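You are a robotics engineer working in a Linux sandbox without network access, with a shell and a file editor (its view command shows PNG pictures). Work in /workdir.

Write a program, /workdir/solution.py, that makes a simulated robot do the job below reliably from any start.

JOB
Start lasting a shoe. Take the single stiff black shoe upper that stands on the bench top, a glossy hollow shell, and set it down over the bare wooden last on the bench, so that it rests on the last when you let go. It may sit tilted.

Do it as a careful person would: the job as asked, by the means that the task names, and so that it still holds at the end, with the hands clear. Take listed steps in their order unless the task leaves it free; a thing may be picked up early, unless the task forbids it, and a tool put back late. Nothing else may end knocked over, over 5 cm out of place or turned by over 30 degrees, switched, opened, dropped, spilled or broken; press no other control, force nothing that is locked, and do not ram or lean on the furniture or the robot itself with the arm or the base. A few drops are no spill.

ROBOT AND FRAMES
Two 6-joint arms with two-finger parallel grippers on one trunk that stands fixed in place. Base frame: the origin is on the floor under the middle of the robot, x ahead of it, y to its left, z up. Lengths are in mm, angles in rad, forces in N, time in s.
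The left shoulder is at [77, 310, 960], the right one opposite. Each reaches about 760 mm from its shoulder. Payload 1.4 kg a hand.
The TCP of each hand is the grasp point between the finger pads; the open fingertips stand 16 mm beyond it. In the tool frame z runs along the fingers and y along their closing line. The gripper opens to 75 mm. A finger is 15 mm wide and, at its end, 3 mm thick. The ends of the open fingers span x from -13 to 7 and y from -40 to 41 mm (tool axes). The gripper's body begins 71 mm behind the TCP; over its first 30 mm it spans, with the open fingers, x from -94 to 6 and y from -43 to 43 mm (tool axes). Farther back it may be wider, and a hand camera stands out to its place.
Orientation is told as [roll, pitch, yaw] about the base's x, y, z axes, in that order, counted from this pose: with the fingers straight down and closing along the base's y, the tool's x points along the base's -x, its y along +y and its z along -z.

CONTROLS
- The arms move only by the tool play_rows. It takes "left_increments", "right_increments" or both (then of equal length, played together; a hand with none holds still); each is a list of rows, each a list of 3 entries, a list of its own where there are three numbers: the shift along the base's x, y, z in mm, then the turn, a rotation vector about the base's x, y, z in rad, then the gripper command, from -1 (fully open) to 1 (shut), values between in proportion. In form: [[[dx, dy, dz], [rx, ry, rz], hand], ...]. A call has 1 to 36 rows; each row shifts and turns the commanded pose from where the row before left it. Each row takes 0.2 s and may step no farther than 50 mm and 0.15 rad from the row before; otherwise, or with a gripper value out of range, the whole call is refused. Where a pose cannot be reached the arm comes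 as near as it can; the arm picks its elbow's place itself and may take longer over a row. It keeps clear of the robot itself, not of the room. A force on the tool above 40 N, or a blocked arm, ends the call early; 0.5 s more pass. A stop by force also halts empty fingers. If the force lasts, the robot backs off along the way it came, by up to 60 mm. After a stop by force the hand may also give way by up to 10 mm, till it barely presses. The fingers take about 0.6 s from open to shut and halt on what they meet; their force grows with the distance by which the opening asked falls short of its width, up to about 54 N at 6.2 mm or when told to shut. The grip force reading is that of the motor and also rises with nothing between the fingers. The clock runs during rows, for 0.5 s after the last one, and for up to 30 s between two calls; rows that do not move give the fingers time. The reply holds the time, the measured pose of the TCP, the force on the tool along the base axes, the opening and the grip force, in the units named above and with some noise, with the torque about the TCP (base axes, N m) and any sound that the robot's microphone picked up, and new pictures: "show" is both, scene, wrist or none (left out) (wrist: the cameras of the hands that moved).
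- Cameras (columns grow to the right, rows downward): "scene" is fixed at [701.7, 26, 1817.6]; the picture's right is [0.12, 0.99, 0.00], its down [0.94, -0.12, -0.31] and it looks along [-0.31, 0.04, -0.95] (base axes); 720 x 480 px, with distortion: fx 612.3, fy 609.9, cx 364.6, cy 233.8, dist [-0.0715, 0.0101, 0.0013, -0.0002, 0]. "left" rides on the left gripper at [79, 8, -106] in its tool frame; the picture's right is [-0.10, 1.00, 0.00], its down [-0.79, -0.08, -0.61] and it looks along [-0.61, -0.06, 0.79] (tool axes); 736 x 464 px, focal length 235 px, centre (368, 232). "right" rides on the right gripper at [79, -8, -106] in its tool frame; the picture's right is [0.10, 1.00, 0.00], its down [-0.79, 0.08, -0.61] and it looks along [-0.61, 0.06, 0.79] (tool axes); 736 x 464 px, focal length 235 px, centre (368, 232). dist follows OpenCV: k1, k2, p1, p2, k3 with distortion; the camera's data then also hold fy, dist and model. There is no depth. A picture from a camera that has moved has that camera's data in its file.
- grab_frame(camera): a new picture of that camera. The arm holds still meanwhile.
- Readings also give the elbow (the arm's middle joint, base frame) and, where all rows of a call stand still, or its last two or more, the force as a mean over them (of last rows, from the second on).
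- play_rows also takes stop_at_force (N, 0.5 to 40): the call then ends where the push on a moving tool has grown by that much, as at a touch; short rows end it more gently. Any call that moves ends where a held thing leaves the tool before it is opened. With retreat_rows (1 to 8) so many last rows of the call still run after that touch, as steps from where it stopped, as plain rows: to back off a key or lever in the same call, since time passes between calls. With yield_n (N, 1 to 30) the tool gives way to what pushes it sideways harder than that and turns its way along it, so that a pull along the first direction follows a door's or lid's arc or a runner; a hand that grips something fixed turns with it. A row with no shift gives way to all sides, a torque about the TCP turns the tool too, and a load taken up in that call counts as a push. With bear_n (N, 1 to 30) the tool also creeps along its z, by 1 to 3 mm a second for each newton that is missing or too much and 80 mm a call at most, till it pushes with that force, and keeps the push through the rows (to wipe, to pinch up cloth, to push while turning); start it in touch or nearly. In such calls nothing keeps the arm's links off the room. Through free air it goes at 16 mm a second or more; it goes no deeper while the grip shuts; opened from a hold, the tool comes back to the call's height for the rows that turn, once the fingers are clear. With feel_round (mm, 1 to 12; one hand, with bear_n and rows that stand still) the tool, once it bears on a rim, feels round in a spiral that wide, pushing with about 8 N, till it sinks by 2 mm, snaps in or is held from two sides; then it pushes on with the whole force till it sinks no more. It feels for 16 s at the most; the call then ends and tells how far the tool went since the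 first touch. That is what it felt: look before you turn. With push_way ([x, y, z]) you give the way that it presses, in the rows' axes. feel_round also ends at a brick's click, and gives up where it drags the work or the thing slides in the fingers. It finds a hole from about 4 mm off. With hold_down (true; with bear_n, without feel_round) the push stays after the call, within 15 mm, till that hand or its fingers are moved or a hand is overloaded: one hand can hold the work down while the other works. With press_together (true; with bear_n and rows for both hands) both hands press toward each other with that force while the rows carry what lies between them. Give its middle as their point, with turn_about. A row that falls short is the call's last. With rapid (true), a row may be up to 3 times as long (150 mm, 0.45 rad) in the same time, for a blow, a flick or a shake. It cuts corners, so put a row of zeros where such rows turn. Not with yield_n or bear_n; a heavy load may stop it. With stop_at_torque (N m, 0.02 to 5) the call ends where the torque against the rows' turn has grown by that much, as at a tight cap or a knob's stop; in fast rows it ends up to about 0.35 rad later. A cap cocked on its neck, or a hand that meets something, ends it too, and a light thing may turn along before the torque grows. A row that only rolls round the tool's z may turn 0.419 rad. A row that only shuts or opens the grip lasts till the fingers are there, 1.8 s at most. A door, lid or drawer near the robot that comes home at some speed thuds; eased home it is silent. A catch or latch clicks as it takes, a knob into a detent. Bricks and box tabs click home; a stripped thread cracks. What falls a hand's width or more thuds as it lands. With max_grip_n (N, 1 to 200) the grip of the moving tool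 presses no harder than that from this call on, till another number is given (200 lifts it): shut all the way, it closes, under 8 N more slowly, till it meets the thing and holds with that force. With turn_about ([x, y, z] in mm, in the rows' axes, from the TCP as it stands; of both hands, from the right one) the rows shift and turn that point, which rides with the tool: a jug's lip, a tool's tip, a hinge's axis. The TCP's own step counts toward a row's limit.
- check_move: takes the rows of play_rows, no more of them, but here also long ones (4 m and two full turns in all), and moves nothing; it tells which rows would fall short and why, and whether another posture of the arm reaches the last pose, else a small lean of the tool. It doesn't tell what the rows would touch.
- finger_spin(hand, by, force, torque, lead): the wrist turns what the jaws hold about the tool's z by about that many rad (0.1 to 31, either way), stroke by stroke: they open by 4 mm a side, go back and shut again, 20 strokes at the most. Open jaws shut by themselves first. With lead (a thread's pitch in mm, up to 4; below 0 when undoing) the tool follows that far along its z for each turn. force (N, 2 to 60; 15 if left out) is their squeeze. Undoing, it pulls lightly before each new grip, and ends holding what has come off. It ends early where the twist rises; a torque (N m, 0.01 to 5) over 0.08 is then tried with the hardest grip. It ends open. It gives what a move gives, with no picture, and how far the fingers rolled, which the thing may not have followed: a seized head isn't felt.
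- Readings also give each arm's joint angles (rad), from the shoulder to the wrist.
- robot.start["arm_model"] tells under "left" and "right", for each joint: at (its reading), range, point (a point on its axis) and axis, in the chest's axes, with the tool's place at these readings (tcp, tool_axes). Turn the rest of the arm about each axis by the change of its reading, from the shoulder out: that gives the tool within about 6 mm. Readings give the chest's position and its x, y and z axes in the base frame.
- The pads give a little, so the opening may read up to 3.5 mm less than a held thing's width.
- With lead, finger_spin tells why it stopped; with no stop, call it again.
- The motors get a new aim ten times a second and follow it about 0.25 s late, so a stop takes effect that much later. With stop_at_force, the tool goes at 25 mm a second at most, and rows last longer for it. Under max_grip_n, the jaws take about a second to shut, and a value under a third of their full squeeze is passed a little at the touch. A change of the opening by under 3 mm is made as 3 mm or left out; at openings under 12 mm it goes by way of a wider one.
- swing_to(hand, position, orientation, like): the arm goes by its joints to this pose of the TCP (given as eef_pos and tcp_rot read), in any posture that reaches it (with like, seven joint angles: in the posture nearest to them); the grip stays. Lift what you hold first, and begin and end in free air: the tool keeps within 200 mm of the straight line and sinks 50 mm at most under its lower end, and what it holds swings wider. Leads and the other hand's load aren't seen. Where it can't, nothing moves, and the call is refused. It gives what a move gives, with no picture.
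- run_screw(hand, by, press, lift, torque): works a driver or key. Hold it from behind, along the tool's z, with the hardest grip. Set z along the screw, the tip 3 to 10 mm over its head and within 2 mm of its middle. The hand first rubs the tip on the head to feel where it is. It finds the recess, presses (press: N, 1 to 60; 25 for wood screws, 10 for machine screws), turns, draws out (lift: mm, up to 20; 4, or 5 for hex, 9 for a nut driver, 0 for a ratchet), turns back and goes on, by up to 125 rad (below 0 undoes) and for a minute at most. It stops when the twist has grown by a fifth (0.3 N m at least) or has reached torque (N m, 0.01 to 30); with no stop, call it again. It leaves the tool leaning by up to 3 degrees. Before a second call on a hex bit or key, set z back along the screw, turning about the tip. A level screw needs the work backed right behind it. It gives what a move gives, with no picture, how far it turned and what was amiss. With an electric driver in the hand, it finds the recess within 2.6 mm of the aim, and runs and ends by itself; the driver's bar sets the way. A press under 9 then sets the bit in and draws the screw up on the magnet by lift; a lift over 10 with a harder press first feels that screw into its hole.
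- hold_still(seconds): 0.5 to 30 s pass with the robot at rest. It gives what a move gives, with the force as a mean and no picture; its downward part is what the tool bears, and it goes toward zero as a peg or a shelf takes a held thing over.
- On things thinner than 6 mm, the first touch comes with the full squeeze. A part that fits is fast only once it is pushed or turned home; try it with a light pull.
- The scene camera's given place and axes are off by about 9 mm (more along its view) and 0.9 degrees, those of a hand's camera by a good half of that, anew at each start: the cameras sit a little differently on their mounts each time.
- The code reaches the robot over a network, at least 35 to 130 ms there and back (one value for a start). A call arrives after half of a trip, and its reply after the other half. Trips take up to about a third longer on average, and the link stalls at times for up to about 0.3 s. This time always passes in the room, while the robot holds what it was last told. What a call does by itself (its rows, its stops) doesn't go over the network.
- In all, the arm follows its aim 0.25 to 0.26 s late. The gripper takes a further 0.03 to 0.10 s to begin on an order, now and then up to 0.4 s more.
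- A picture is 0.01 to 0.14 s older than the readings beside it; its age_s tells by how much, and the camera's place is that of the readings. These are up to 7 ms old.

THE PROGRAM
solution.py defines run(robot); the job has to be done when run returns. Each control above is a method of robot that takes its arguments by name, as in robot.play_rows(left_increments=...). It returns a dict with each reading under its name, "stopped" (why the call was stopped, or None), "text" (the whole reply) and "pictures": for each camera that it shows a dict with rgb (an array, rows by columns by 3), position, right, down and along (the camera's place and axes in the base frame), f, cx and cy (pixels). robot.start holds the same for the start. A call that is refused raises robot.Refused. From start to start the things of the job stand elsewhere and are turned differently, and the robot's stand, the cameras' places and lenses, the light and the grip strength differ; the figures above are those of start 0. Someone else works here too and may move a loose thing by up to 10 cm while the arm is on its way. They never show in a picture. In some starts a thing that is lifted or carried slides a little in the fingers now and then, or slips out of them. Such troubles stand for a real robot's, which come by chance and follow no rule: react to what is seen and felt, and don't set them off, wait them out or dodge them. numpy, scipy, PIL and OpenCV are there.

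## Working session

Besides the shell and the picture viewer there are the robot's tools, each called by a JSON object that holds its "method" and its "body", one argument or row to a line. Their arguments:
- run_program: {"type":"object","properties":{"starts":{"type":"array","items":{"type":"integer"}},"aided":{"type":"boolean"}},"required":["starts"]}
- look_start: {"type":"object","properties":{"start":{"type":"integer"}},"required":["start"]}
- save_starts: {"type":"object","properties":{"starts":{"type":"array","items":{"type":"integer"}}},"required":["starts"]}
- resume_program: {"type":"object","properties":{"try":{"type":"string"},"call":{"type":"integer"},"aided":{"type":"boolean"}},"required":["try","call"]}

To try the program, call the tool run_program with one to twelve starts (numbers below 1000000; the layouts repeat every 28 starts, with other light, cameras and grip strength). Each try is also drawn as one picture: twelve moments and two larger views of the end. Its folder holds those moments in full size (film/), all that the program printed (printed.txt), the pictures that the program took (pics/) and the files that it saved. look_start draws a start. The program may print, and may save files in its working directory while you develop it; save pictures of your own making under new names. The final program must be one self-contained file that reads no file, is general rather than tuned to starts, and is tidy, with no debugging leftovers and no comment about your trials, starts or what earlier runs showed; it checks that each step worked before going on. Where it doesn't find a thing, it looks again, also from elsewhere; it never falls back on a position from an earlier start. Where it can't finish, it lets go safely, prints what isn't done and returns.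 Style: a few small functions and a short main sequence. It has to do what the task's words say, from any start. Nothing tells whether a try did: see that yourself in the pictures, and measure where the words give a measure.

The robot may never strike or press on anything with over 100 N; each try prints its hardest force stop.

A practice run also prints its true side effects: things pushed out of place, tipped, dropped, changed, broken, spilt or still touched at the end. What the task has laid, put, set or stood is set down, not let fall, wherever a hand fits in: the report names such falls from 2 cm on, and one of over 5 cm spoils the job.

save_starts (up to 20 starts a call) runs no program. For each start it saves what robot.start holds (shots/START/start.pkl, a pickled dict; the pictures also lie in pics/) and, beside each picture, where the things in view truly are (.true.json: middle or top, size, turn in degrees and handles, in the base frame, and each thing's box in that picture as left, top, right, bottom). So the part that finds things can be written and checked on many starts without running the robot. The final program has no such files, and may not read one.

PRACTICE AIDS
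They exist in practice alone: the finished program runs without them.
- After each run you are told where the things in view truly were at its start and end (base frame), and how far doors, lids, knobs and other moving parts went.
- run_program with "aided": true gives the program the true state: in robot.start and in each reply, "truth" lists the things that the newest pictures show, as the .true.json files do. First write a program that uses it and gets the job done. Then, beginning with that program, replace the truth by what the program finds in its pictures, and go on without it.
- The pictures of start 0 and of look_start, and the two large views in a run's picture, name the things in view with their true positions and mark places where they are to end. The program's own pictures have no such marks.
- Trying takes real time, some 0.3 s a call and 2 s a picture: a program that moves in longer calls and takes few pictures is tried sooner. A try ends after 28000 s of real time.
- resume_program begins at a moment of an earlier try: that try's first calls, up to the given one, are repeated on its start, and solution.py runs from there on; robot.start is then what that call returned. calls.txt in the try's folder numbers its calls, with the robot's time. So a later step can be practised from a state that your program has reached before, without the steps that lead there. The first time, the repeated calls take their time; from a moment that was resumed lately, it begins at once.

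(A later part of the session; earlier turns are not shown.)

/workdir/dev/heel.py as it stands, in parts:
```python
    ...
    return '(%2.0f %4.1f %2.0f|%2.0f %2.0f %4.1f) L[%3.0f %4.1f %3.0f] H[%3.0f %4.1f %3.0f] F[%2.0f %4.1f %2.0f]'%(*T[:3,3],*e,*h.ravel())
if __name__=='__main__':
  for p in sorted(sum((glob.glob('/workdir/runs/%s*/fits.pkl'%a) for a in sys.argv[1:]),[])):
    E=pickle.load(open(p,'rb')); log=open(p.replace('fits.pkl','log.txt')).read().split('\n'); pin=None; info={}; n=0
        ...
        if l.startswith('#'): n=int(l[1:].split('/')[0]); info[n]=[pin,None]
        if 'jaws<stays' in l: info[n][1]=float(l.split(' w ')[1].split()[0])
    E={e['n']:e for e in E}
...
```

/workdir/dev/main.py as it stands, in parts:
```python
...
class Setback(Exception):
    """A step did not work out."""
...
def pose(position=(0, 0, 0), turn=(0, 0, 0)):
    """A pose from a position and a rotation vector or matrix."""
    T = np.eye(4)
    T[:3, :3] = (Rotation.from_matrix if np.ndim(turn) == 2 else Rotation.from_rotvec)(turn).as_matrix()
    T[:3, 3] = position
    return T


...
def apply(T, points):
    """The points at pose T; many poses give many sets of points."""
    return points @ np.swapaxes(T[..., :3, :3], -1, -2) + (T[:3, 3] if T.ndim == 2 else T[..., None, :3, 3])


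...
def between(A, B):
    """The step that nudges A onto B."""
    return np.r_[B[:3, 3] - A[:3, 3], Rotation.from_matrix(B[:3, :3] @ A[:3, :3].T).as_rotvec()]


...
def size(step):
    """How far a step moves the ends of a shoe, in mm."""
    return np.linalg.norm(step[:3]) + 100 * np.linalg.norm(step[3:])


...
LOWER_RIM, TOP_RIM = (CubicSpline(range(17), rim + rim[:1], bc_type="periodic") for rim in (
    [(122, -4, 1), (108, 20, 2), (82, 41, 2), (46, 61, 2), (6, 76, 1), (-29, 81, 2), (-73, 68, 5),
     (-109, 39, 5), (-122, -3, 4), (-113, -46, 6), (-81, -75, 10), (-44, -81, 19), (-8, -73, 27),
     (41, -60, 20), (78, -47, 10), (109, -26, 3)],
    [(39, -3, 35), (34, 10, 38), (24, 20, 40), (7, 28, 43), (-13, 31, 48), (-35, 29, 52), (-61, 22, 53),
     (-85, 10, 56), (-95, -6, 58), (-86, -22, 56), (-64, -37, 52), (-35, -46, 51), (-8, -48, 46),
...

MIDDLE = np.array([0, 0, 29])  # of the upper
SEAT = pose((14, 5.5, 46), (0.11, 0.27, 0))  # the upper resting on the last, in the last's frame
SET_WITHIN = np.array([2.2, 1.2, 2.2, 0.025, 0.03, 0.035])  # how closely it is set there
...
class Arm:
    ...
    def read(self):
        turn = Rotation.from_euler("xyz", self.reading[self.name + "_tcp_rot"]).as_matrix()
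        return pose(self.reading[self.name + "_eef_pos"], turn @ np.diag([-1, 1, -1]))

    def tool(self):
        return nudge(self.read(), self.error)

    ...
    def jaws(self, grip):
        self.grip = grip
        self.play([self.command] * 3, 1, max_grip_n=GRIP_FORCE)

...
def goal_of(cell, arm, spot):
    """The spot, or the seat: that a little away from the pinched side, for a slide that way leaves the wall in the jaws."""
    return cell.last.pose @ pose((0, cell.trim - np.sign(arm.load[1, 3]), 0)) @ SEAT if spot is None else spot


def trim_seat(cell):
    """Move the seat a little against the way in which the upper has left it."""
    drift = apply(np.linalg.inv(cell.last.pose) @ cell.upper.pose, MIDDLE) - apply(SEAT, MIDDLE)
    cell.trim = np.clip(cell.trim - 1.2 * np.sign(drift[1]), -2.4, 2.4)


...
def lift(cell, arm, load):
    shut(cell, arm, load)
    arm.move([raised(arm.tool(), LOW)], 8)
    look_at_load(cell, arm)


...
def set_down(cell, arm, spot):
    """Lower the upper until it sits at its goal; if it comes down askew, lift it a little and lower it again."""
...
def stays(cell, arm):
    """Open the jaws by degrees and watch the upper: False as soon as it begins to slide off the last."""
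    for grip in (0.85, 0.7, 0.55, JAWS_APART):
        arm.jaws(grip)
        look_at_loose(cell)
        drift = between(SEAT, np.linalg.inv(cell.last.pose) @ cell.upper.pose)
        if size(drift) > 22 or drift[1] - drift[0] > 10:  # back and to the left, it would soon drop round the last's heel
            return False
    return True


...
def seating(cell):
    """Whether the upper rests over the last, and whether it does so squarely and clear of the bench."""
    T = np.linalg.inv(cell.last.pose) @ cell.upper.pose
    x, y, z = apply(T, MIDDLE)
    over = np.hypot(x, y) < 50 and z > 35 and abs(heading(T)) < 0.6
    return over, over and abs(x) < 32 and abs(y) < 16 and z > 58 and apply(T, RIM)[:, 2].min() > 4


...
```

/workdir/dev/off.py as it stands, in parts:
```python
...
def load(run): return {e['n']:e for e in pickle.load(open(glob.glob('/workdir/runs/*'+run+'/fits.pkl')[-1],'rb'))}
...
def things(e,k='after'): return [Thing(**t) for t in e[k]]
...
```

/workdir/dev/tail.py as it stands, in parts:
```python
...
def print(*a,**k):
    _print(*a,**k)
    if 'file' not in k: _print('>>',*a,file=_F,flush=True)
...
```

```bash
cd /workdir/dev; cat brief.py; cat off.py; cat show.py; ls /workdir/runs | tail -40; cat plans.py
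```

```text
import sys,re,glob
d=glob.glob('/workdir/runs/*'+sys.argv[1])[-1]; L=open(d+'/log.txt').read().split('\n'); a,b=map(int,sys.argv[2:4]); n=0; moves=len(sys.argv)>4
for i,l in enumerate(L):
    if l.startswith('#'): n=int(l[1:].split('/')[0])
    if not a<=n<=b: continue
    if l.startswith('#'):
        m=re.search(r'(#\S+) (\S+) (n\d+) .*(g\S+ rel.*\)) c.* d\S+ (\S+) .*\| (\S+)',l); h=re.search(r'hold.*',l); t=re.search(r'TRUE (.*) last',L[i+1])
        print(m[1],m[2].replace('look_at_load<look_at_load','look').split('<')[0],m[3],m[4],m[5],m[6],'| T',t[1].replace('dyaw ','y').replace('tilt ','t') if t else '',h[0] if h else '')
    elif l.startswith('   .'):
        if moves or 'jaws' in l: print('    ',re.sub(r'<move_upper|<_run|<run','',l[5:150]))
    elif not l.startswith('      TRUE'): print(l[:150])
import pickle,glob,cv2,numpy as np, main as M
from main import *
def fmt(T): return '(%.0f %.0f %.0f|%.0f %.0f %.0f)'%(*T[:3,3],*Rotation.from_matrix(T[:3,:3]).as_euler('xyz',degrees=True))
def load(run): return {e['n']:e for e in pickle.load(open(glob.glob('/workdir/runs/*'+run+'/fits.pkl')[-1],'rb'))}
def views(e):
    out=[]
    for d in e['views']:
        v=View.__new__(View); v.name=d['name']; v.spread=np.repeat((5, 0.009) if v.name == "scene" else (6, 0.035), 3)
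        v.focal,v.centre,v.pivot,v.mount,v.error=d['focal'],d['centre'],d['pivot'],d['mount'],d['error']
        v.rgb=cv2.imdecode(d['png'],1); v.blind=np.unpackbits(d['blind'])[:np.prod(d['shape'])].reshape(d['shape']); v.camera=nudge(v.pivot,v.error)@v.mount
        v.read_colours(d.get('wood')); out.append(v)
    return out
def things(e,k='after'): return [Thing(**t) for t in e[k]]
def true_rel(e):
    L,U=e['truth']['L'],e['truth']['U']; T=level(*L['centre'][:2],np.radians(L['yaw']))
    return apply(np.linalg.inv(T),np.array(U['centre'],float)).round(),(U['yaw']-L['yaw']+180)%360-180,U['tilt']
def overlay(view,things,dot=1):
    im=(255*(view.rgb/255.)**0.6).astype(np.uint8)
    depths={t.name:view.draw(t) for t in things}
    for t in things:
        for p in view.outline(t,depths)[1]: cv2.circle(im,tuple(int(v) for v in np.round(p)),dot,(255,0,0) if t.name=='upper' else (0,255,0),-1)
    out=np.zeros((480,736,3),np.uint8); h,w=min(480,im.shape[0]),min(736,im.shape[1]); out[:h,:w]=im[:h,:w]
    return out
import json
class Fake:
    def __init__(s,n): s.start=pickle.load(open(f'/workdir/shots/{n}/start.pkl','rb'))
def layout(n):
    cell=Cell(Fake(n)); T=json.load(open(glob.glob(f'/workdir/shots/{n}/pics/*scene.true.json')[0]))['things']
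    g=lambda k:[level(*t['centre'][:2],np.radians(t['yaw'])) for t in T if k in t['name']][0]
    cell.upper,cell.last=Thing('upper',g('stiffened')),Thing('last',g('flat last'))
    v=View('scene',cell.robot.start['pictures']['scene'],camera_pose(cell.robot.start['pictures']['scene']),np.eye(4),np.zeros(6),cell.arms.values(),None)
    cell.map_bench(v); return cell
import sys,cv2,glob,numpy as np
run=glob.glob('/workdir/runs/*'+sys.argv[1])[-1] if not sys.argv[1].startswith('/') else sys.argv[1]
scale=float(sys.argv[2]); ims=[cv2.imread(f'{run}/o{int(n):02d}.jpg') for n in sys.argv[3:]]
w=max(i.shape[1] for i in ims); M=np.vstack([np.pad(i,((0,0),(0,w-i.shape[1]),(0,0))) for i in ims])
cv2.imwrite('/workdir/dev/a.png',cv2.resize(M,None,fx=scale,fy=scale,interpolation=cv2.INTER_AREA))
027_start101
027_start84
027_start92
027_start96
028_start112
028_start113
028_start114
028_start115
028_start116
028_start118
028_start121
028_start122
028_start124
028_start126
028_start128
028_start130
029_start140
029_start142
029_start144
029_start145
029_start147
029_start148
029_start150
029_start151
029_start153
029_start155
029_start157
029_start159
030_start11205
030_start14007
030_start16808
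030_start19610
030_start22411
030_start25213
030_start2801
030_start28015
030_start30817
030_start33619
030_start5602
030_start8403
import time,sys
from off import *
print(len(PINCHES),(PINCH_GIVE==0).sum())
for n in range(20):
    t=time.time(); cell=layout(n); out=[]
    for k in range(5):
        m=plan(cell)
        if not m: out.append('NONE'); break
        arm,load,spot=m; i=int(np.argmin(np.abs(PINCHES-load).sum((1,2)))); g=cell.last.pose@SEAT if spot is None else spot; a=list(cell.arms).index(arm.name)*len(PINCHES)+i
        out.append('%s%d%s m%.2f/%.2f/%.2f %s'%(arm.name[0],i,'*'*int(PINCH_GIVE[i]*10),ease(cell,cell.upper.pose)[a],route(cell,arm,load,cell.upper.pose,g)[1],ease(cell,g)[a],'LAST' if spot is None else '(%.0f %.0f %.0f)'%(*spot[:2,3],np.degrees(heading(spot)))))
        if spot is None: break
        cell.upper=Thing('upper',spot)
    re=''
    for C in (pose((14,-8,38),Rotation.from_euler('xyz',(35,14,3),degrees=True).as_matrix()),pose((8,16,41),Rotation.from_euler('xyz',(-24,14,3),degrees=True).as_matrix())):
        cell.upper=Thing('upper',cell.last.pose@C); m=plan(cell); re+='-' if not m else 'D' if m[2] is None else 's'
    print(n,re,' > '.join(out),flush=True)
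```

```bash
cd /workdir/dev; cat > heel2.py <<'EOF'
from off import *
import sys
def rel(e):
    U,L=things(e); return np.linalg.inv(L.pose)@U.pose
def line(T):
    e=Rotation.from_matrix(T[:3,:3]).as_euler('xyz',degrees=True); h=apply(T,LOWER_RIM(np.array([8.])))[0]
    return '(%2.0f %4.1f %2.0f|%3.0f %2.0f %4.1f)[%4.0f %4.1f %2.0f]'%(*T[:3,3],*e,*h)
def rows(args):
  for p in sorted(sum((glob.glob('/workdir/runs/%s*/fits.pkl'%a) for a in args),[])):
    E=pickle.load(open(p,'rb')); log=open(p.replace('fits.pkl','log.txt')).read().split('\n'); pin=None; info={}; n=0
    for l in log:
        if l.startswith('PLAN') and len(l.split())>2: pin=int(l.split()[2])
        if l.startswith('#'): n=int(l[1:].split('/')[0]); info[n]=[pin,None]
        if 'jaws<stays' in l: info[n][1]=float(l.split(' w ')[1].split()[0])
    E={e['n']:e for e in E}
    for n,(pin,w) in info.items():
        if w and w<8:
            k=n+1
            while k in info and info[k][1] and info[k][1]>8: k+=1
            if k in E: yield p.split('/')[-2][9:],pin,[rel(E[j]) for j in range(n,k+1)]
if __name__=='__main__':
  for name,pin,Ts in sorted(rows(sys.argv[1:]),key=lambda r:r[1]):
    print('%6s p%-2d'%(name,pin),line(Ts[0]),line(Ts[1]),'>%d'%(len(Ts)-1),line(Ts[-1]) if len(Ts)>2 else '')
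EOF
python3 heel2.py 028 029 030
```

```text
   116 p0  (12  5.7 46|  7 15  0.7)[-104  0.8 82] (13  5.5 46|  8 16  0.7)[-103  0.6 84] >4 (13  5.3 46|  9 16  1.0)[-103 -0.2 84]
   130 p0  (16  6.4 46|  6 15  1.4)[-101  0.2 82] (15  6.2 45|  9 16  1.4)[-101 -0.2 83] >4 (15  6.3 45|  9 16  1.1)[-101  0.5 82]
   144 p0  (15  0.1 48|  6 16  1.1)[-101 -5.4 84] (15 -1.4 48| 12 18  4.1)[ -99 -13.3 88] >2 (16 -1.0 45| 16 17  4.2)[ -99 -13.5 83]
   144 p0  (12  7.7 45|  6 16  1.1)[-105  2.0 81] (11  7.3 45|  6 16  0.9)[-105  2.1 82] >4 (11  7.5 45|  6 16  1.1)[-105  1.9 82]
   144 p0  (12 -2.7 49|  7 15  0.7)[-105 -7.5 84] (13 -2.2 48| 12 16  0.2)[-104 -6.4 83] >2 (13  3.3 46| 24 16 -3.3)[-104  5.6 82]
   144 p0  (12  7.9 45|  7 16  0.8)[-104  2.9 82] (17  6.0 46|  5 17 -0.6)[ -98  3.9 86] >2 (17  6.4 46| 16 18 -0.2)[ -98  2.7 87]
   144 p0  ( 9 11.6 47|  5 15  3.5)[-107  1.0 82] ( 9 10.8 47|  5 14  3.0)[-108  1.2 81] >4 ( 7 10.6 46|  4 14  2.9)[-110  1.5 79]
   153 p1  (12 10.5 48|  7 15  0.7)[-104  5.7 83] (11 11.1 44|  5 14 -0.3)[-106  8.3 77] >4 (10 11.4 44|  5 14 -0.4)[-107  8.9 77]
   153 p1  (16 -2.0 45|  6 16  1.0)[-100 -7.3 82] (19 -2.8 45| 13 16  2.1)[ -98 -10.8 81] >2 (17 -2.7 45| 20 17  2.0)[ -99 -11.0 83]
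   153 p1  (12  7.4 45|  6 16  0.6)[-104  2.7 82] (14 10.3 42|  7 13  0.0)[-105  6.8 72] >3 (12  9.3 38| -7 12  1.5)[-107  3.6 67]
   157 p1  (14 11.6 47|  6 15  1.7)[-103  4.7 82] (-16 11.9 14| -3 -5  5.8)[-137 -3.2  8] >1 
   153 p2  (17  0.2 48|  6 15  1.1)[ -99 -5.5 84] (17  4.1 45| 12 17  1.6)[ -99 -2.9 83] >4 (17  3.6 45| 14 17  1.8)[ -99 -3.8 84]
 25213 p2  (14  4.2 47|  7 16  0.3)[-103  0.2 83] (12  5.4 45| 12 16  0.7)[-104  0.2 81] >4 (12  5.4 45| 12 16  0.6)[-104  0.4 81]
 30817 p2  (14  3.9 46|  6 16  1.2)[-103 -1.9 83] (16  7.6 45| 11 17  1.3)[-100  1.3 84] >4 (16  7.5 44| 11 17  1.3)[-100  1.0 84]
   151 p4  (14 -1.7 47|  7 15  1.5)[-103 -8.3 81] (14 -0.4 45| 14 16  1.5)[-102 -7.4 83] >2 (14  0.0 44| 19 16  1.6)[-102 -7.4 81]
   151 p4  (13  7.7 46|  7 16  0.6)[-103  3.1 83] (16 13.5 42| -4 17 -0.7)[ -99 12.1 81] >1 
   151 p4  (13  4.6 46|  7 15  1.1)[-104 -1.0 81] (13  5.6 45| 12 16  1.3)[-103 -0.8 82] >4 (13  6.3 45| 14 17  1.6)[-103 -0.8 83]
   159 p4  (11  1.2 48|  6 15  0.9)[-105 -4.1 84] (10  7.3 46| 12 15 -0.4)[-107  4.3 80] >4 (11  7.4 46| 12 15 -0.7)[-107  5.2 80]
 22411 p4  (14  5.1 46|  6 16  1.4)[-102 -1.2 83] (14  4.7 44| 10 16  2.6)[-102 -4.3 81] >4 (14  5.1 45| 11 17  3.2)[-101 -5.0 83]
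   118 p6  (14  6.2 47|  7 16  1.0)[-102  0.7 84] (14  7.9 45|  9 17  1.0)[-101  2.3 84] >4 (15  8.1 46|  9 17  1.4)[-101  1.6 85]
   148 p10 (12 12.8 48|  6 15  0.9)[-104  7.5 84] ( 4 16.0 40|-22 14  6.2)[-113  2.0 74] >1 
   151 p10 (12  1.5 49|  7 16  1.4)[-104 -4.9 86] (16 -4.9 53|  6 14 -1.9)[-101 -4.5 86] >2 (12 -0.4 47| 21 17 -3.1)[-104  1.6 85]
   151 p10 (13  7.7 47|  6 15  0.1)[-104  4.1 83] (12  8.3 46|  6 16  0.4)[-105  4.0 83] >4 (12  8.5 46|  6 16 -0.7)[-104  6.5 83]
   159 p10 (17 -1.3 49|  7 16  1.0)[ -99 -6.8 86] (17  0.5 46| 11 17  1.4)[ -98 -6.0 86] >2 (18  1.5 47| 20 17  0.9)[ -98 -4.6 85]
   159 p10 (12  8.3 49|  7 16  0.7)[-105  3.4 86] (11  8.1 49|  5 16  0.7)[-105  3.4 86] >4 (10  7.8 49|  5 17  0.5)[-105  3.4 87]
   155 p11 (13 10.1 47|  7 15  0.7)[-104  5.2 83] (12 11.1 45|  3 15 -0.8)[-104  9.4 80] >2 (-12  9.4 16| -3 -5  4.4)[-134 -2.6  9]
 28015 p11 (14  5.3 46|  6 15  1.3)[-102 -0.7 82] (15  9.4 45| 11 14 -1.1)[-103  8.0 78] >2 (-10 12.0 16| -4 -5  6.0)[-131 -3.4  8]
   113 p12 (13  6.7 48|  7 16  1.3)[-104  0.6 84] (13  6.6 48|  6 16  1.0)[-104  1.2 84] >4 (13  6.2 49|  6 16 -0.0)[-103  2.8 85]
   115 p12 (15  4.6 46|  6 15  0.8)[-102 -0.5 82] (15  5.4 44|  5 16  1.5)[-101 -1.0 80] >4 (15  5.2 43|  4 16 -0.3)[-101  2.5 80]
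   148 p12 (15 -2.1 49|  6 15  1.0)[-101 -7.5 84] (14  4.6 45| 16 16 -1.1)[-102  2.8 81] >4 (15  3.8 45| 17 16 -1.4)[-101  2.6 81]
   151 p12 (14  0.6 48|  6 15  0.8)[-103 -4.5 84] (13  5.1 46|  9 16 -0.5)[-104  2.4 82] >4 (13  5.2 46| 10 16 -0.9)[-103  3.5 82]
   159 p12 (17 -0.1 47|  6 15  0.3)[ -99 -4.0 83] (15  4.6 43| 15 18 -0.9)[-100  2.6 83] >2 (16  4.6 43| 17 18 -0.9)[ -99  2.4 83]
   159 p12 (14  6.4 46|  6 15  0.7)[-103  1.5 82] (13  8.3 43|  8 16  0.1)[-103  4.4 80] >4 (13  7.9 44|  8 16 -0.6)[-103  5.7 81]
 16808 p12 (15  3.9 47|  6 15  1.0)[-102 -1.6 81] (15  5.9 46| 14 16 -0.3)[-102  2.7 82] >3 (15  5.2 45| 19 16 -0.8)[-102  2.7 81]
 16808 p12 (15  5.9 46|  6 15  0.7)[-102  1.1 82] (15  6.3 46| 13 15  1.0)[-102  0.6 81] >4 (15  5.8 45| 13 15  0.9)[-102  0.2 80]
  2801 p12 (13  5.3 48|  7 16  1.5)[-103 -1.1 84] (13  9.6 45| 11 15 -1.6)[-104  9.2 80] >2 (-10 11.2 14| -5 -6  5.7)[-131 -3.6  6]
 33619 p12 (15  4.7 46|  6 15  0.8)[-102 -0.3 81] (13  7.1 43|  8 16 -0.1)[-103  3.8 81] >4 (14  6.9 43|  8 16 -1.3)[-102  6.0 81]
  8403 p12 (15  3.9 44|  5 15  0.5)[-102 -0.4 79] (15  5.2 45| 11 16  0.4)[-102  0.7 81] >4 (15  4.7 45| 14 15  0.8)[-102 -0.8 80]
   112 p13 (13  3.5 49|  6 16  1.1)[-103 -2.2 86] (14  1.9 46| 13 16  1.4)[-103 -4.9 82] >4 (13  1.2 46| 14 16  1.5)[-103 -5.6 82]
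   140 p13 (16 11.6 46|  6 15  1.9)[-100  4.4 81] (17  9.5 44|  1 16  0.8)[ -99  4.9 82] >2 (18  8.9 44| -7 16  0.2)[ -98  6.0 82]
   140 p13 (13  3.8 45|  6 15  0.9)[-103 -1.4 80] (14  1.5 46| 13 16  0.6)[-102 -3.6 82] >2 (14  1.8 47| 19 15  0.8)[-102 -3.9 82]
   140 p13 (12  5.8 47|  6 15  1.7)[-104 -1.2 83] (15  0.9 46| 20 15  2.5)[-102 -8.4 80] >1 
   147 p13 (16  8.9 47|  7 16  1.2)[-100  3.0 85] (16  8.1 45|  2 16  1.3)[-100  2.4 82] >2 (16  8.1 45| -4 16  1.2)[-100  2.9 82]
   147 p13 (13  2.5 44|  6 16  1.9)[-103 -4.8 81] (18 -2.5 43| 26 14  3.8)[ -99 -14.8 75] >1 
   147 p13 (12  6.0 48|  7 15  0.9)[-105  0.8 83] (14  4.4 46| 15 14  1.0)[-104 -1.5 79] >4 (14  4.0 46| 15 14  1.5)[-104 -3.1 79]
   150 p13 (13 11.2 46|  6 15  0.6)[-104  6.6 82] (12  9.9 48|  2 15  0.1)[-105  6.6 83] >3 (12 10.5 47| -8 14  0.1)[-105  7.8 81]
   150 p13 (14  3.4 46|  7 15  1.1)[-102 -2.4 82] (20 -9.1 44| 27 16  3.6)[ -96 -20.8 80] >1 
 19610 p13 (13  8.2 50|  6 16  0.8)[-103  3.3 87] (14  5.4 46|  8 16  0.2)[-102  1.4 83] >4 (14  5.8 46|  8 16  1.1)[-102  0.1 83]
   124 p14 (15  3.8 45|  7 15  1.5)[-102 -2.7 81] (15  3.1 43| 10 16  1.2)[-101 -3.0 81] >4 (15  4.3 45| 12 16  2.0)[-101 -3.6 81]
   122 p15 (13  6.5 44|  7 15  0.5)[-104  2.1 80] (15 15.4 45| 10 15  6.6)[-101 -1.7 79] >2 (15 16.3 45| 10 15  7.3)[-101 -2.2 79]
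   122 p15 (13  2.2 48|  5 15  1.5)[-103 -4.3 84] (15 14.8 46| -1 14  0.4)[-102 11.1 79] >1 
   122 p15 (15  1.2 48|  6 15  0.7)[-102 -3.6 82] (15 -1.7 46| 10 14  0.9)[-102 -7.3 79] >2 (10 -18.3 39| 38  7  8.1)[-109 -40.2 55]
   122 p15 (13  5.7 48|  6 15  1.7)[-104 -1.1 84] (14  5.2 49|  5 15  1.3)[-102 -0.8 85] >2 (15 14.6 49|  5 16  9.7)[-100 -8.3 85]
   122 p15 (13  4.3 46|  7 15  1.3)[-104 -1.8 81] (16  4.1 50|  9 15  0.1)[-101  0.4 84] >4 (17  3.1 49|  5 15  0.2)[-100 -0.8 85]
   126 p15 (14  6.6 45|  7 15  0.6)[-103  1.9 80] (16  5.0 46| 10 14  0.4)[-101  0.6 79] >4 (16  4.5 46| 10 14  0.5)[-102 -0.1 80]
   128 p15 (14  4.2 48|  6 15  0.9)[-103 -1.1 83] (14  4.3 46| 10 16  1.4)[-102 -2.3 83] >4 (14  3.7 45| 11 17  3.5)[-101 -7.0 84]
   142 p15 (14  6.7 45|  6 15  0.4)[-103  2.5 81] (14  6.0 45|  9 15 -0.4)[-103  3.2 80] >4 (11  9.6 46| 10 15  4.3)[-106 -2.9 80]
   145 p15 (16 11.2 50|  6 16  1.4)[-101  4.9 86] (15  6.1 45|  6 17  1.2)[-100  0.2 84] >4 (15  5.7 46|  6 17  1.4)[-100 -0.6 85]
   147 p15 (17 -2.1 48|  6 16  0.6)[-100 -6.6 85] (18 -2.3 45| 13 16  1.9)[ -99 -10.1 81] >2 (12 -16.8 38| 42  8  8.3)[-107 -39.0 55]
   147 p15 (14  7.4 45|  7 15  0.9)[-103  2.0 81] (16  7.3 45|  5 15  1.3)[-101  1.4 80] >4 (16  7.2 45|  5 15  1.8)[-101  0.3 80]
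   147 p15 (11  7.2 47|  6 15  0.6)[-105  2.6 82] (14  7.5 47|  6 15  1.4)[-103  1.2 83] >4 (14  7.9 47|  6 16  1.9)[-103  0.6 83]
   150 p15 ( 8 -1.9 49|  6 16  0.2)[-108 -5.7 86] ( 6 -6.2 47| 11 12  0.2)[-113 -10.4 75] >1 
   150 p15 (16 -2.8 46|  7 15  0.4)[-101 -7.1 81] (11 -12.7 44| 45  9  4.2)[-109 -26.5 63] >1 
   150 p15 (13  6.8 47|  6 16  0.4)[-104  2.6 84] (11  3.7 49|  8 13  1.8)[-107 -3.4 79] >4 ( 9  3.4 49|  7 13  1.9)[-109 -4.1 80]
 11205 p15 (16  6.4 45|  6 15  1.0)[-101  0.9 81] (16  6.0 43| 10 17  0.4)[-100  1.6 82] >4 (17  5.6 43| 10 17  0.4)[ -99  1.0 82]
 14007 p15 (15  6.0 47|  6 16  0.8)[-101  0.9 83] (16  6.8 46|  6 15  1.6)[-100  0.2 82] >4 (16  7.1 46|  6 15  2.0)[-100 -0.4 82]
   140 p16 (14  7.6 47|  7 15  0.9)[-102  2.3 83] (16  7.5 47|  4 15  0.2)[-102  3.8 81] >4 (15  7.9 47|  3 15  0.8)[-102  3.0 82]
   145 p17 (12 -0.6 48|  6 16  0.4)[-104 -5.0 84] ( 8 -5.0 43| 21 15  0.0)[-110 -9.3 76] >1 
   122 p18 (13  2.3 48|  7 16  0.5)[-103 -2.3 84] (18 -4.5 47| 29 15  1.2)[-100 -11.5 80] >1 
   140 p18 (13  8.5 46|  7 16  0.9)[-104  3.3 82] (14  7.9 46|  2 16  1.3)[-103  2.2 82] >2 (14  8.7 46| -6 15  1.7)[-102  2.6 82]
   140 p18 (12  7.3 47|  6 15  0.9)[-104  2.0 83] (15  6.6 45|  4 16  1.5)[-102  0.3 82] >4 (14  6.6 45|  4 16  1.4)[-102  0.5 82]
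   140 p18 (13 10.0 47|  6 16  0.5)[-103  5.6 83] (14  9.1 47|  0 16  0.8)[-103  4.4 83] >2 (14  9.6 46| -5 15  1.2)[-103  4.6 83]
   140 p18 (13  3.6 46|  6 15  0.4)[-103 -0.6 82] (14  2.8 47| 16 16  0.5)[-103 -2.2 83] >4 (15  3.3 46| 11 16  0.2)[-101 -0.9 84]
   140 p18 (10 -0.3 48|  6 15  0.5)[-106 -4.6 83] ( 7 -18.5 40| 41  8  6.0)[-112 -36.0 59] >1 
   142 p18 (15  0.3 46|  7 15  1.0)[-102 -5.1 82] (10 -16.7 39| 42  8  6.5)[-109 -35.2 58] >1 
   142 p18 (14 10.0 48|  6 15  1.2)[-102  4.2 84] (14  8.6 47|  4 14  0.9)[-103  3.4 80] >4 (13  8.4 46|  3 14  1.5)[-104  2.2 79]
   145 p18 (18 11.1 48|  7 15  1.5)[ -99  4.6 84] (17  7.9 43| -2 16  1.8)[ -99  1.4 81] >2 (18  8.4 42| -8 16  1.5)[ -98  2.9 80]
   145 p18 (14  2.6 46|  6 15  0.1)[-102 -1.0 82] (15  0.8 46| 18 16  0.3)[-102 -3.9 82] >1 
   145 p18 (14  4.7 46|  6 15  0.6)[-102  0.1 82] (15  4.4 45| 13 17  1.2)[-101 -1.8 83] >4 (15  4.5 45| 12 17  0.6)[-100 -0.5 84]
   150 p18 (16  7.5 45|  7 15  1.1)[-101  1.8 81] (15  5.7 46|  7 15  0.9)[-101  0.3 81] >4 (14  6.3 45|  7 15  1.1)[-102  0.6 81]
   150 p18 (15  7.0 48|  6 15  0.7)[-102  2.2 84] (15  5.5 49|  7 15  0.7)[-101  0.6 84] >4 (14  5.8 48|  7 15  0.9)[-103  0.5 84]
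   114 p19 (12  6.4 46|  7 16  1.2)[-104  0.6 82] (12  5.0 45| 11 16  0.6)[-104  0.0 81] >4 (11  4.7 45| 11 16  0.5)[-105 -0.0 81]
   121 p19 (14  4.9 46|  6 15  0.7)[-102  0.1 82] (16  4.1 45| 10 17  0.9)[-100 -1.3 83] >4 (16  4.1 44| 10 17  1.1)[-100 -1.8 82]
   142 p19 (10 11.2 49|  6 15  0.4)[-107  7.0 85] ( 8  5.8 44| -3 11  3.3)[-111 -3.8 72] >1 
   142 p19 (15  4.1 47|  6 16  1.0)[-102 -1.4 83] (14  2.8 45| 12 15  1.0)[-102 -3.1 80] >4 (14  3.1 45| 13 15  1.1)[-103 -3.0 81]
  5602 p19 (13  6.0 47|  7 16  0.9)[-103  0.8 84] (13  4.8 47|  7 15  0.7)[-104 -0.1 83] >4 (13  4.9 47|  7 16  0.7)[-103  0.0 83]
```

```bash
cd /workdir/dev; cp main.py v6.py; python3 - <<'EOF'
s=open('main.py').read()
s=s.replace('SEAT = pose((14, 5.5, 46), (0.11, 0.27, 0))','SEAT = pose((14, 5.4, 46), (0.11, 0.27, 0.01))')
s=s.replace('''    """The spot, or the seat: that a little away from the pinched side, for a slide that way leaves the wall in the jaws."""
    return cell.last.pose @ pose((0, cell.trim - np.sign(arm.load[1, 3]), 0)) @ SEAT if spot is None else spot
''','''    """The spot, or the seat: that a little away from the pinched side, for a slide that way leaves the wall in the jaws."""
    side = np.sign(arm.load[1, 3])
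    return cell.last.pose @ pose((0, cell.trim - 1.3 * side, 0), (0, 0, 0.01 * side)) @ SEAT if spot is None else spot
''')
s=s.replace('''        drift = between(SEAT, np.linalg.inv(cell.last.pose) @ cell.upper.pose)
        if size(drift) > 22 or drift[1] - drift[0] > 10:  # back and to the left, it would soon drop round the last's heel
            return False
''','''        T = np.linalg.inv(cell.last.pose) @ cell.upper.pose
        x, y, _ = apply(T, HEEL) - apply(SEAT, HEEL)
        if size(between(SEAT, T)) > 22 or y - x / 2 > 7:  # back and to the left, the rim would soon drop off the last's heel
            return False
''')
s=s.replace('''MIDDLE = np.array([0, 0, 29])  # of the upper
''','''MIDDLE, HEEL = np.array([0, 0, 29]), LOWER_RIM(8)  # of the upper
''')
open('main.py','w').write(s)
EOF
python3 -c "
from main import *
print(apply(SEAT,HEEL))
for side in (1,-1):
    G=pose((0,-1.3*side,0),(0,0,0.01*side))@SEAT; print(G[:3,3],Rotation.from_matrix(G[:3,:3]).as_euler('xyz',degrees=True),apply(G,HEEL))
"
cat > exp_rep.py <<'EOF'
def settle(cell, arm, first_load):
    good=0
    for _ in range(8):
        set_down(cell, arm, None)
        ok=stays(cell, arm); good+=ok
        print('REP',ok,file=_F,flush=True)
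        load = pose((np.linalg.inv(cell.upper.pose) @ arm.tool())[:3, 3], arm.load[:3, :3])
        if (np.linalg.inv(first_load) @ load)[2, 3] < -7 or ok and good>=5:
            return
        if ok: cell.trim=0.0
        else: trim_seat(cell)
        lift(cell, arm, load)
    raise Setback("the upper does not stay on the last")
EOF
cat main.py tail.py exp_rep.py > ../solution.py; python3 plans.py
```

```text
[-102.52621691   -1.01191166   81.91000084]
[13.94530091  4.23972767 46.        ] [ 6.53893243 15.40502385  2.03534263] [-102.5109717    -3.33710615   81.91000084]
[14.05329911  6.55973234 46.        ] [ 6.53893243 15.40502385  0.88942704] [-102.53120959    1.31338402   81.91000084]
70 20
0 DD l13 m0.21/0.17/0.17 LAST
1 DD l59* m0.24/0.28/0.24 (545 160 120) > l46*** m0.30/0.33/0.30 (545 80 -135) > r12 m0.22/0.21/0.29 LAST
2 DD l19 m0.19/0.25/0.19 (570 0 90) > r19 m0.19/0.24/0.19 LAST
3 DD l46*** m0.30/0.31/0.30 (540 160 150) > l11 m0.31/0.31/0.31 LAST
4 -D r0 m0.20/0.48/0.11 LAST
5 DD l15 m0.29/0.29/0.29 LAST
6 sD l60* m0.24/0.20/0.20 (515 40 15) > r6 m0.23/0.25/0.23 LAST
7 DD l15 m0.29/0.31/0.29 (550 0 135) > r15 m0.29/0.37/0.29 LAST
8 DD l12 m0.29/0.48/0.29 (490 80 -135) > r12 m0.29/0.46/0.29 LAST
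9 -D l32*** m0.16/0.16/0.16 (545 0 135) > r19 m0.19/0.47/0.19 LAST
10 DD l13 m0.21/0.30/0.21 LAST
11 DD r25*** m0.24/0.29/0.24 (520 80 -30) > r4 m0.28/0.33/0.28 LAST
12 DD l63** m0.26/0.33/0.26 (495 160 135) > l13 m0.21/0.29/0.21 LAST
13 DD l6 m0.23/0.25/0.23 (530 40 -45) > r1 m0.30/0.33/0.30 LAST
14 -D l21* m0.23/0.23/0.23 (605 120 -90) > l3 m0.26/0.40/0.26 (545 120 -165) > r13 m0.20/0.20/0.21 LAST
15 sD l11 m0.31/0.50/0.31 (455 80 -135) > r11 m0.31/0.34/0.31 LAST
16 DD l60* m0.27/0.37/0.27 (500 80 15) > r1 m0.30/0.34/0.30 (500 80 -30) > r4 m0.28/0.35/0.28 LAST
17 DD r1 m0.30/0.33/0.30 LAST
18 DD l68** m0.18/0.31/0.18 (500 40 45) > r0 m0.20/0.28/0.20 LAST
19 DD l4 m0.28/0.39/0.28 (490 160 -90) > r12 m0.28/0.26/0.29 LAST
```

{"method": "run_program", "body": {
  "starts": [169,171,176,183,187,197,211,172,181,185,179,174],
  "aided": true
}}

```text
start 169: the program ran to its end; ended at 292 s after 359 calls; force stops 0; side effects: none; picture: runs/031_start169/film.png
truly, at the start (base frame, mm): stiffened upper middle [547.0, 130.0, 829.0], turned 58.0 degrees; right-foot square-toed flat last middle [563.0, -179.0, 839.0], turned -112.0 degrees
truly, at the end (base frame, mm): stiffened upper middle [552.0, -200.0, 869.0], turned -111.0 degrees; right-foot square-toed flat last middle [563.0, -178.0, 839.0], turned -112.0 degrees
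truly, parts that move: pincer handle turns from 0 (shut) to 42 (open) degrees: 10 at the start, 10 to 10 on the way, 10 at the end
The upper rests on the last.

start 171: the program ran to its end; ended at 803 s after 706 calls; force stops 0; side effects: none; picture: runs/031_start171/film.png
truly, at the start (base frame, mm): stiffened upper middle [530.0, 177.0, 829.0], turned 114.0 degrees; right-foot square-toed flat last middle [546.0, -48.0, 839.0], turned -178.0 degrees
truly, at the end (base frame, mm): stiffened upper middle [519.0, -55.0, 868.0], turned -176.0 degrees; right-foot square-toed flat last middle [546.0, -48.0, 839.0], turned -179.0 degrees
truly, parts that move: bench stove knob turns from 0 (shut) to 150 (open) degrees: 0 at the start, 0 to 0 on the way, 0 at the end; pincer handle turns from 0 (shut) to 42 (open) degrees: 10 at the start, 10 to 10 on the way, 10 at the end
Setback: the upper is not between the fingers
The upper rests on the last.

start 176: the program ran to its end; ended at 234 s after 301 calls; force stops 0; side effects: none; picture: runs/031_start176/film.png
truly, at the start (base frame, mm): stiffened upper middle [514.0, 211.0, 829.0], turned 126.0 degrees; right-foot square-toed flat last middle [508.0, -149.0, 839.0], turned -131.0 degrees
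truly, at the end (base frame, mm): stiffened upper middle [495.0, -172.0, 869.0], turned -128.0 degrees; right-foot square-toed flat last middle [508.0, -149.0, 839.0], turned -130.0 degrees
truly, parts that move: bench stove knob turns from 0 (shut) to 150 (open) degrees: 0 at the start, 0 to 0 on the way, 0 at the end; pincer handle turns from 0 (shut) to 42 (open) degrees: 10 at the start, 10 to 10 on the way, 10 at the end; heel tack slides from 0 (shut) to 10 (open) mm: 0 at the start, 0 to 0 on the way, 0 at the end
The upper rests on the last.

start 183: the program ran to its end; ended at 251 s after 327 calls; force stops 0; side effects: none; picture: runs/031_start183/film.png
truly, at the start (base frame, mm): stiffened upper middle [452.0, 156.0, 829.0], turned 121.0 degrees; right-foot square-toed flat last middle [443.0, -204.0, 839.0], turned -97.0 degrees; bench stove knob middle [650.0, 558.0, 858.0], turned to 0.0 degrees (shut 0.0, open 150.0); lasting margin middle [671.0, -148.0, 900.0], its own corners [[740.0, -120.0, 887.0], [622.0, -119.0, 914.0], [622.0, -172.0, 914.0], [740.0, -187.0, 887.0]], 44% lying open; lasting margin middle [671.0, -2.0, 901.0], its own corners [[740.0, 37.0, 887.0], [622.0, 22.0, 915.0], [622.0, -31.0, 916.0], [740.0, -30.0, 887.0]], 49% lying open
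truly, at the end (base frame, mm): stiffened upper middle [444.0, -223.0, 870.0], turned -93.0 degrees; right-foot square-toed flat last middle [442.0, -204.0, 839.0], turned -97.0 degrees
truly, parts that move: bench stove knob turns from 0 (shut) to 150 (open) degrees: 0 at the start, 0 to 0 on the way, 0 at the end; pincer handle turns from 0 (shut) to 42 (open) degrees: 10 at the start, 10 to 10 on the way, 10 at the end
The upper rests on the last.

start 187: the program ran to its end; ended at 228 s after 304 calls; force stops 0; side effects: none; picture: runs/031_start187/film.png
truly, at the start (base frame, mm): stiffened upper middle [514.0, 255.0, 829.0], turned -170.0 degrees; right-foot square-toed flat last middle [470.0, -165.0, 839.0], turned -101.0 degrees
truly, at the end (base frame, mm): stiffened upper middle [471.0, -188.0, 870.0], turned -98.0 degrees; right-foot square-toed flat last middle [470.0, -165.0, 839.0], turned -101.0 degrees
truly, parts that move: bench stove knob turns from 0 (shut) to 150 (open) degrees: 0 at the start, 0 to 0 on the way, 0 at the end; pincer handle turns from 0 (shut) to 42 (open) degrees: 10 at the start, 10 to 10 on the way, 10 at the end
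The upper rests on the last.

start 197: the program ran to its end; ended at 386 s after 448 calls; force stops 0; side effects: none; picture: runs/031_start197/film.png
truly, at the start (base frame, mm): stiffened upper middle [547.0, 130.0, 829.0], turned 58.0 degrees; right-foot square-toed flat last middle [563.0, -179.0, 839.0], turned -112.0 degrees
truly, at the end (base frame, mm): stiffened upper middle [554.0, -197.0, 869.0], turned -110.0 degrees; right-foot square-toed flat last middle [564.0, -178.0, 839.0], turned -111.0 degrees
truly, parts that move: pincer handle turns from 0 (shut) to 42 (open) degrees: 10 at the start, 10 to 10 on the way, 10 at the end; bench stove knob turns from 0 (shut) to 150 (open) degrees: 0 at the start, 0 to 0 on the way, 0 at the end
The upper rests on the last.

start 211: the program ran to its end; ended at 292 s after 349 calls; force stops 0; side effects: none; picture: runs/031_start211/film.png
truly, at the start (base frame, mm): stiffened upper middle [452.0, 156.0, 829.0], turned 121.0 degrees; right-foot square-toed flat last middle [443.0, -204.0, 839.0], turned -97.0 degrees; lasting margin middle [671.0, -148.0, 900.0], its own corners [[740.0, -120.0, 887.0], [622.0, -119.0, 914.0], [622.0, -172.0, 914.0], [740.0, -188.0, 887.0]], 44% lying open; bench stove knob middle [650.0, 558.0, 858.0], turned to 0.0 degrees (shut 0.0, open 150.0); lasting margin middle [671.0, -2.0, 901.0], its own corners [[740.0, 37.0, 887.0], [622.0, 22.0, 915.0], [622.0, -31.0, 916.0], [740.0, -31.0, 887.0]], 49% lying open
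truly, at the end (base frame, mm): stiffened upper middle [440.0, -225.0, 870.0], turned -93.0 degrees; right-foot square-toed flat last middle [443.0, -203.0, 839.0], turned -96.0 degrees
truly, parts that move: bench stove knob turns from 0 (shut) to 150 (open) degrees: 0 at the start, 0 to 0 on the way, 0 at the end; pincer handle turns from 0 (shut) to 42 (open) degrees: 10 at the start, 10 to 10 on the way, 10 at the end
The upper rests on the last.

start 172: the program ran to its end; ended at 183 s after 252 calls; force stops 0; side effects: none; picture: runs/031_start172/film.png
truly, at the start (base frame, mm): stiffened upper middle [491.0, 91.0, 829.0], turned 12.0 degrees; right-foot square-toed flat last middle [493.0, -157.0, 839.0], turned 35.0 degrees; lasting margin middle [721.0, -198.0, 900.0], its own corners [[790.0, -170.0, 887.0], [672.0, -169.0, 914.0], [672.0, -222.0, 914.0], [790.0, -238.0, 887.0]], 44% lying open; lasting margin middle [721.0, -52.0, 901.0], its own corners [[790.0, -13.0, 887.0], [672.0, -28.0, 915.0], [672.0, -81.0, 916.0], [790.0, -81.0, 887.0]], 49% lying open
truly, at the end (base frame, mm): stiffened upper middle [515.0, -139.0, 867.0], turned 36.0 degrees; right-foot square-toed flat last middle [493.0, -157.0, 839.0], turned 35.0 degrees
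truly, parts that move: pincer handle turns from 0 (shut) to 42 (open) degrees: 10 at the start, 10 to 10 on the way, 10 at the end
The upper rests on the last.

start 181: the program ran to its end; ended at 265 s after 311 calls; force stops 0; side effects: none; picture: runs/031_start181/film.png
truly, at the start (base frame, mm): stiffened upper middle [499.0, 121.0, 829.0], turned -131.0 degrees; right-foot square-toed flat last middle [501.0, -200.0, 839.0], turned -4.0 degrees; lasting margin middle [721.0, -148.0, 900.0], its own corners [[790.0, -120.0, 887.0], [672.0, -119.0, 914.0], [672.0, -172.0, 914.0], [790.0, -188.0, 887.0]], 44% lying open
truly, at the end (base frame, mm): stiffened upper middle [522.0, -202.0, 870.0], turned 0.0 degrees; right-foot square-toed flat last middle [501.0, -201.0, 839.0], turned -4.0 degrees
truly, parts that move: bench stove knob turns from 0 (shut) to 150 (open) degrees: 0 at the start, 0 to 0 on the way, 0 at the end; pincer handle turns from 0 (shut) to 42 (open) degrees: 10 at the start, 10 to 10 on the way, 10 at the end
The upper rests on the last.

start 185: the program ran to its end; ended at 208 s after 255 calls; force stops 0; side effects: none; picture: runs/031_start185/film.png
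truly, at the start (base frame, mm): stiffened upper middle [465.0, 171.0, 829.0], turned -16.0 degrees; right-foot square-toed flat last middle [447.0, -105.0, 839.0], turned -22.0 degrees; lasting margin middle [671.0, -2.0, 901.0], its own corners [[740.0, 37.0, 887.0], [622.0, 22.0, 915.0], [622.0, -31.0, 916.0], [740.0, -31.0, 887.0]], 49% lying open; lasting margin middle [671.0, -148.0, 900.0], its own corners [[740.0, -120.0, 887.0], [622.0, -119.0, 914.0], [622.0, -172.0, 914.0], [740.0, -188.0, 887.0]], 44% lying open; bench stove knob middle [650.0, 558.0, 858.0], turned to 0.0 degrees (shut 0.0, open 150.0)
truly, at the end (base frame, mm): stiffened upper middle [463.0, -110.0, 870.0], turned -18.0 degrees; right-foot square-toed flat last middle [447.0, -105.0, 839.0], turned -22.0 degrees
truly, parts that move: bench stove knob turns from 0 (shut) to 150 (open) degrees: 0 at the start, 0 to 0 on the way, 0 at the end; pincer handle turns from 0 (shut) to 42 (open) degrees: 10 at the start, 10 to 10 on the way, 10 at the end
The upper rests on the last.

start 179: the program ran to its end; ended at 627 s after 704 calls; force stops 0; side effects: none; picture: runs/031_start179/film.png
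truly, at the start (base frame, mm): stiffened upper middle [500.0, 160.0, 829.0], turned 13.0 degrees; right-foot square-toed flat last middle [526.0, -158.0, 839.0], turned -142.0 degrees
truly, at the end (base frame, mm): stiffened upper middle [511.0, -176.0, 869.0], turned -140.0 degrees; right-foot square-toed flat last middle [527.0, -157.0, 839.0], turned -142.0 degrees
truly, parts that move: bench stove knob turns from 0 (shut) to 150 (open) degrees: 0 at the start, 0 to 0 on the way, 0 at the end; pincer handle turns from 0 (shut) to 42 (open) degrees: 10 at the start, 10 to 10 on the way, 10 at the end
Setback: the upper does not stay on the last
The upper rests on the last.

start 174: the program ran to its end; ended at 328 s after 399 calls; force stops 0; side effects: none; picture: runs/031_start174/film.png
truly, at the start (base frame, mm): stiffened upper middle [522.0, 44.0, 829.0], turned 106.0 degrees; right-foot square-toed flat last middle [482.0, -233.0, 839.0], turned -79.0 degrees
truly, at the end (base frame, mm): stiffened upper middle [486.0, -257.0, 869.0], turned -77.0 degrees; right-foot square-toed flat last middle [482.0, -233.0, 839.0], turned -79.0 degrees
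truly, parts that move: pincer handle turns from 0 (shut) to 42 (open) degrees: 10 at the start, 10 to 10 on the way, 10 at the end; heel tack slides from 0 (shut) to 10 (open) mm: 0 at the start, 0 to 0 on the way, 0 at the end
The upper rests on the last.
```

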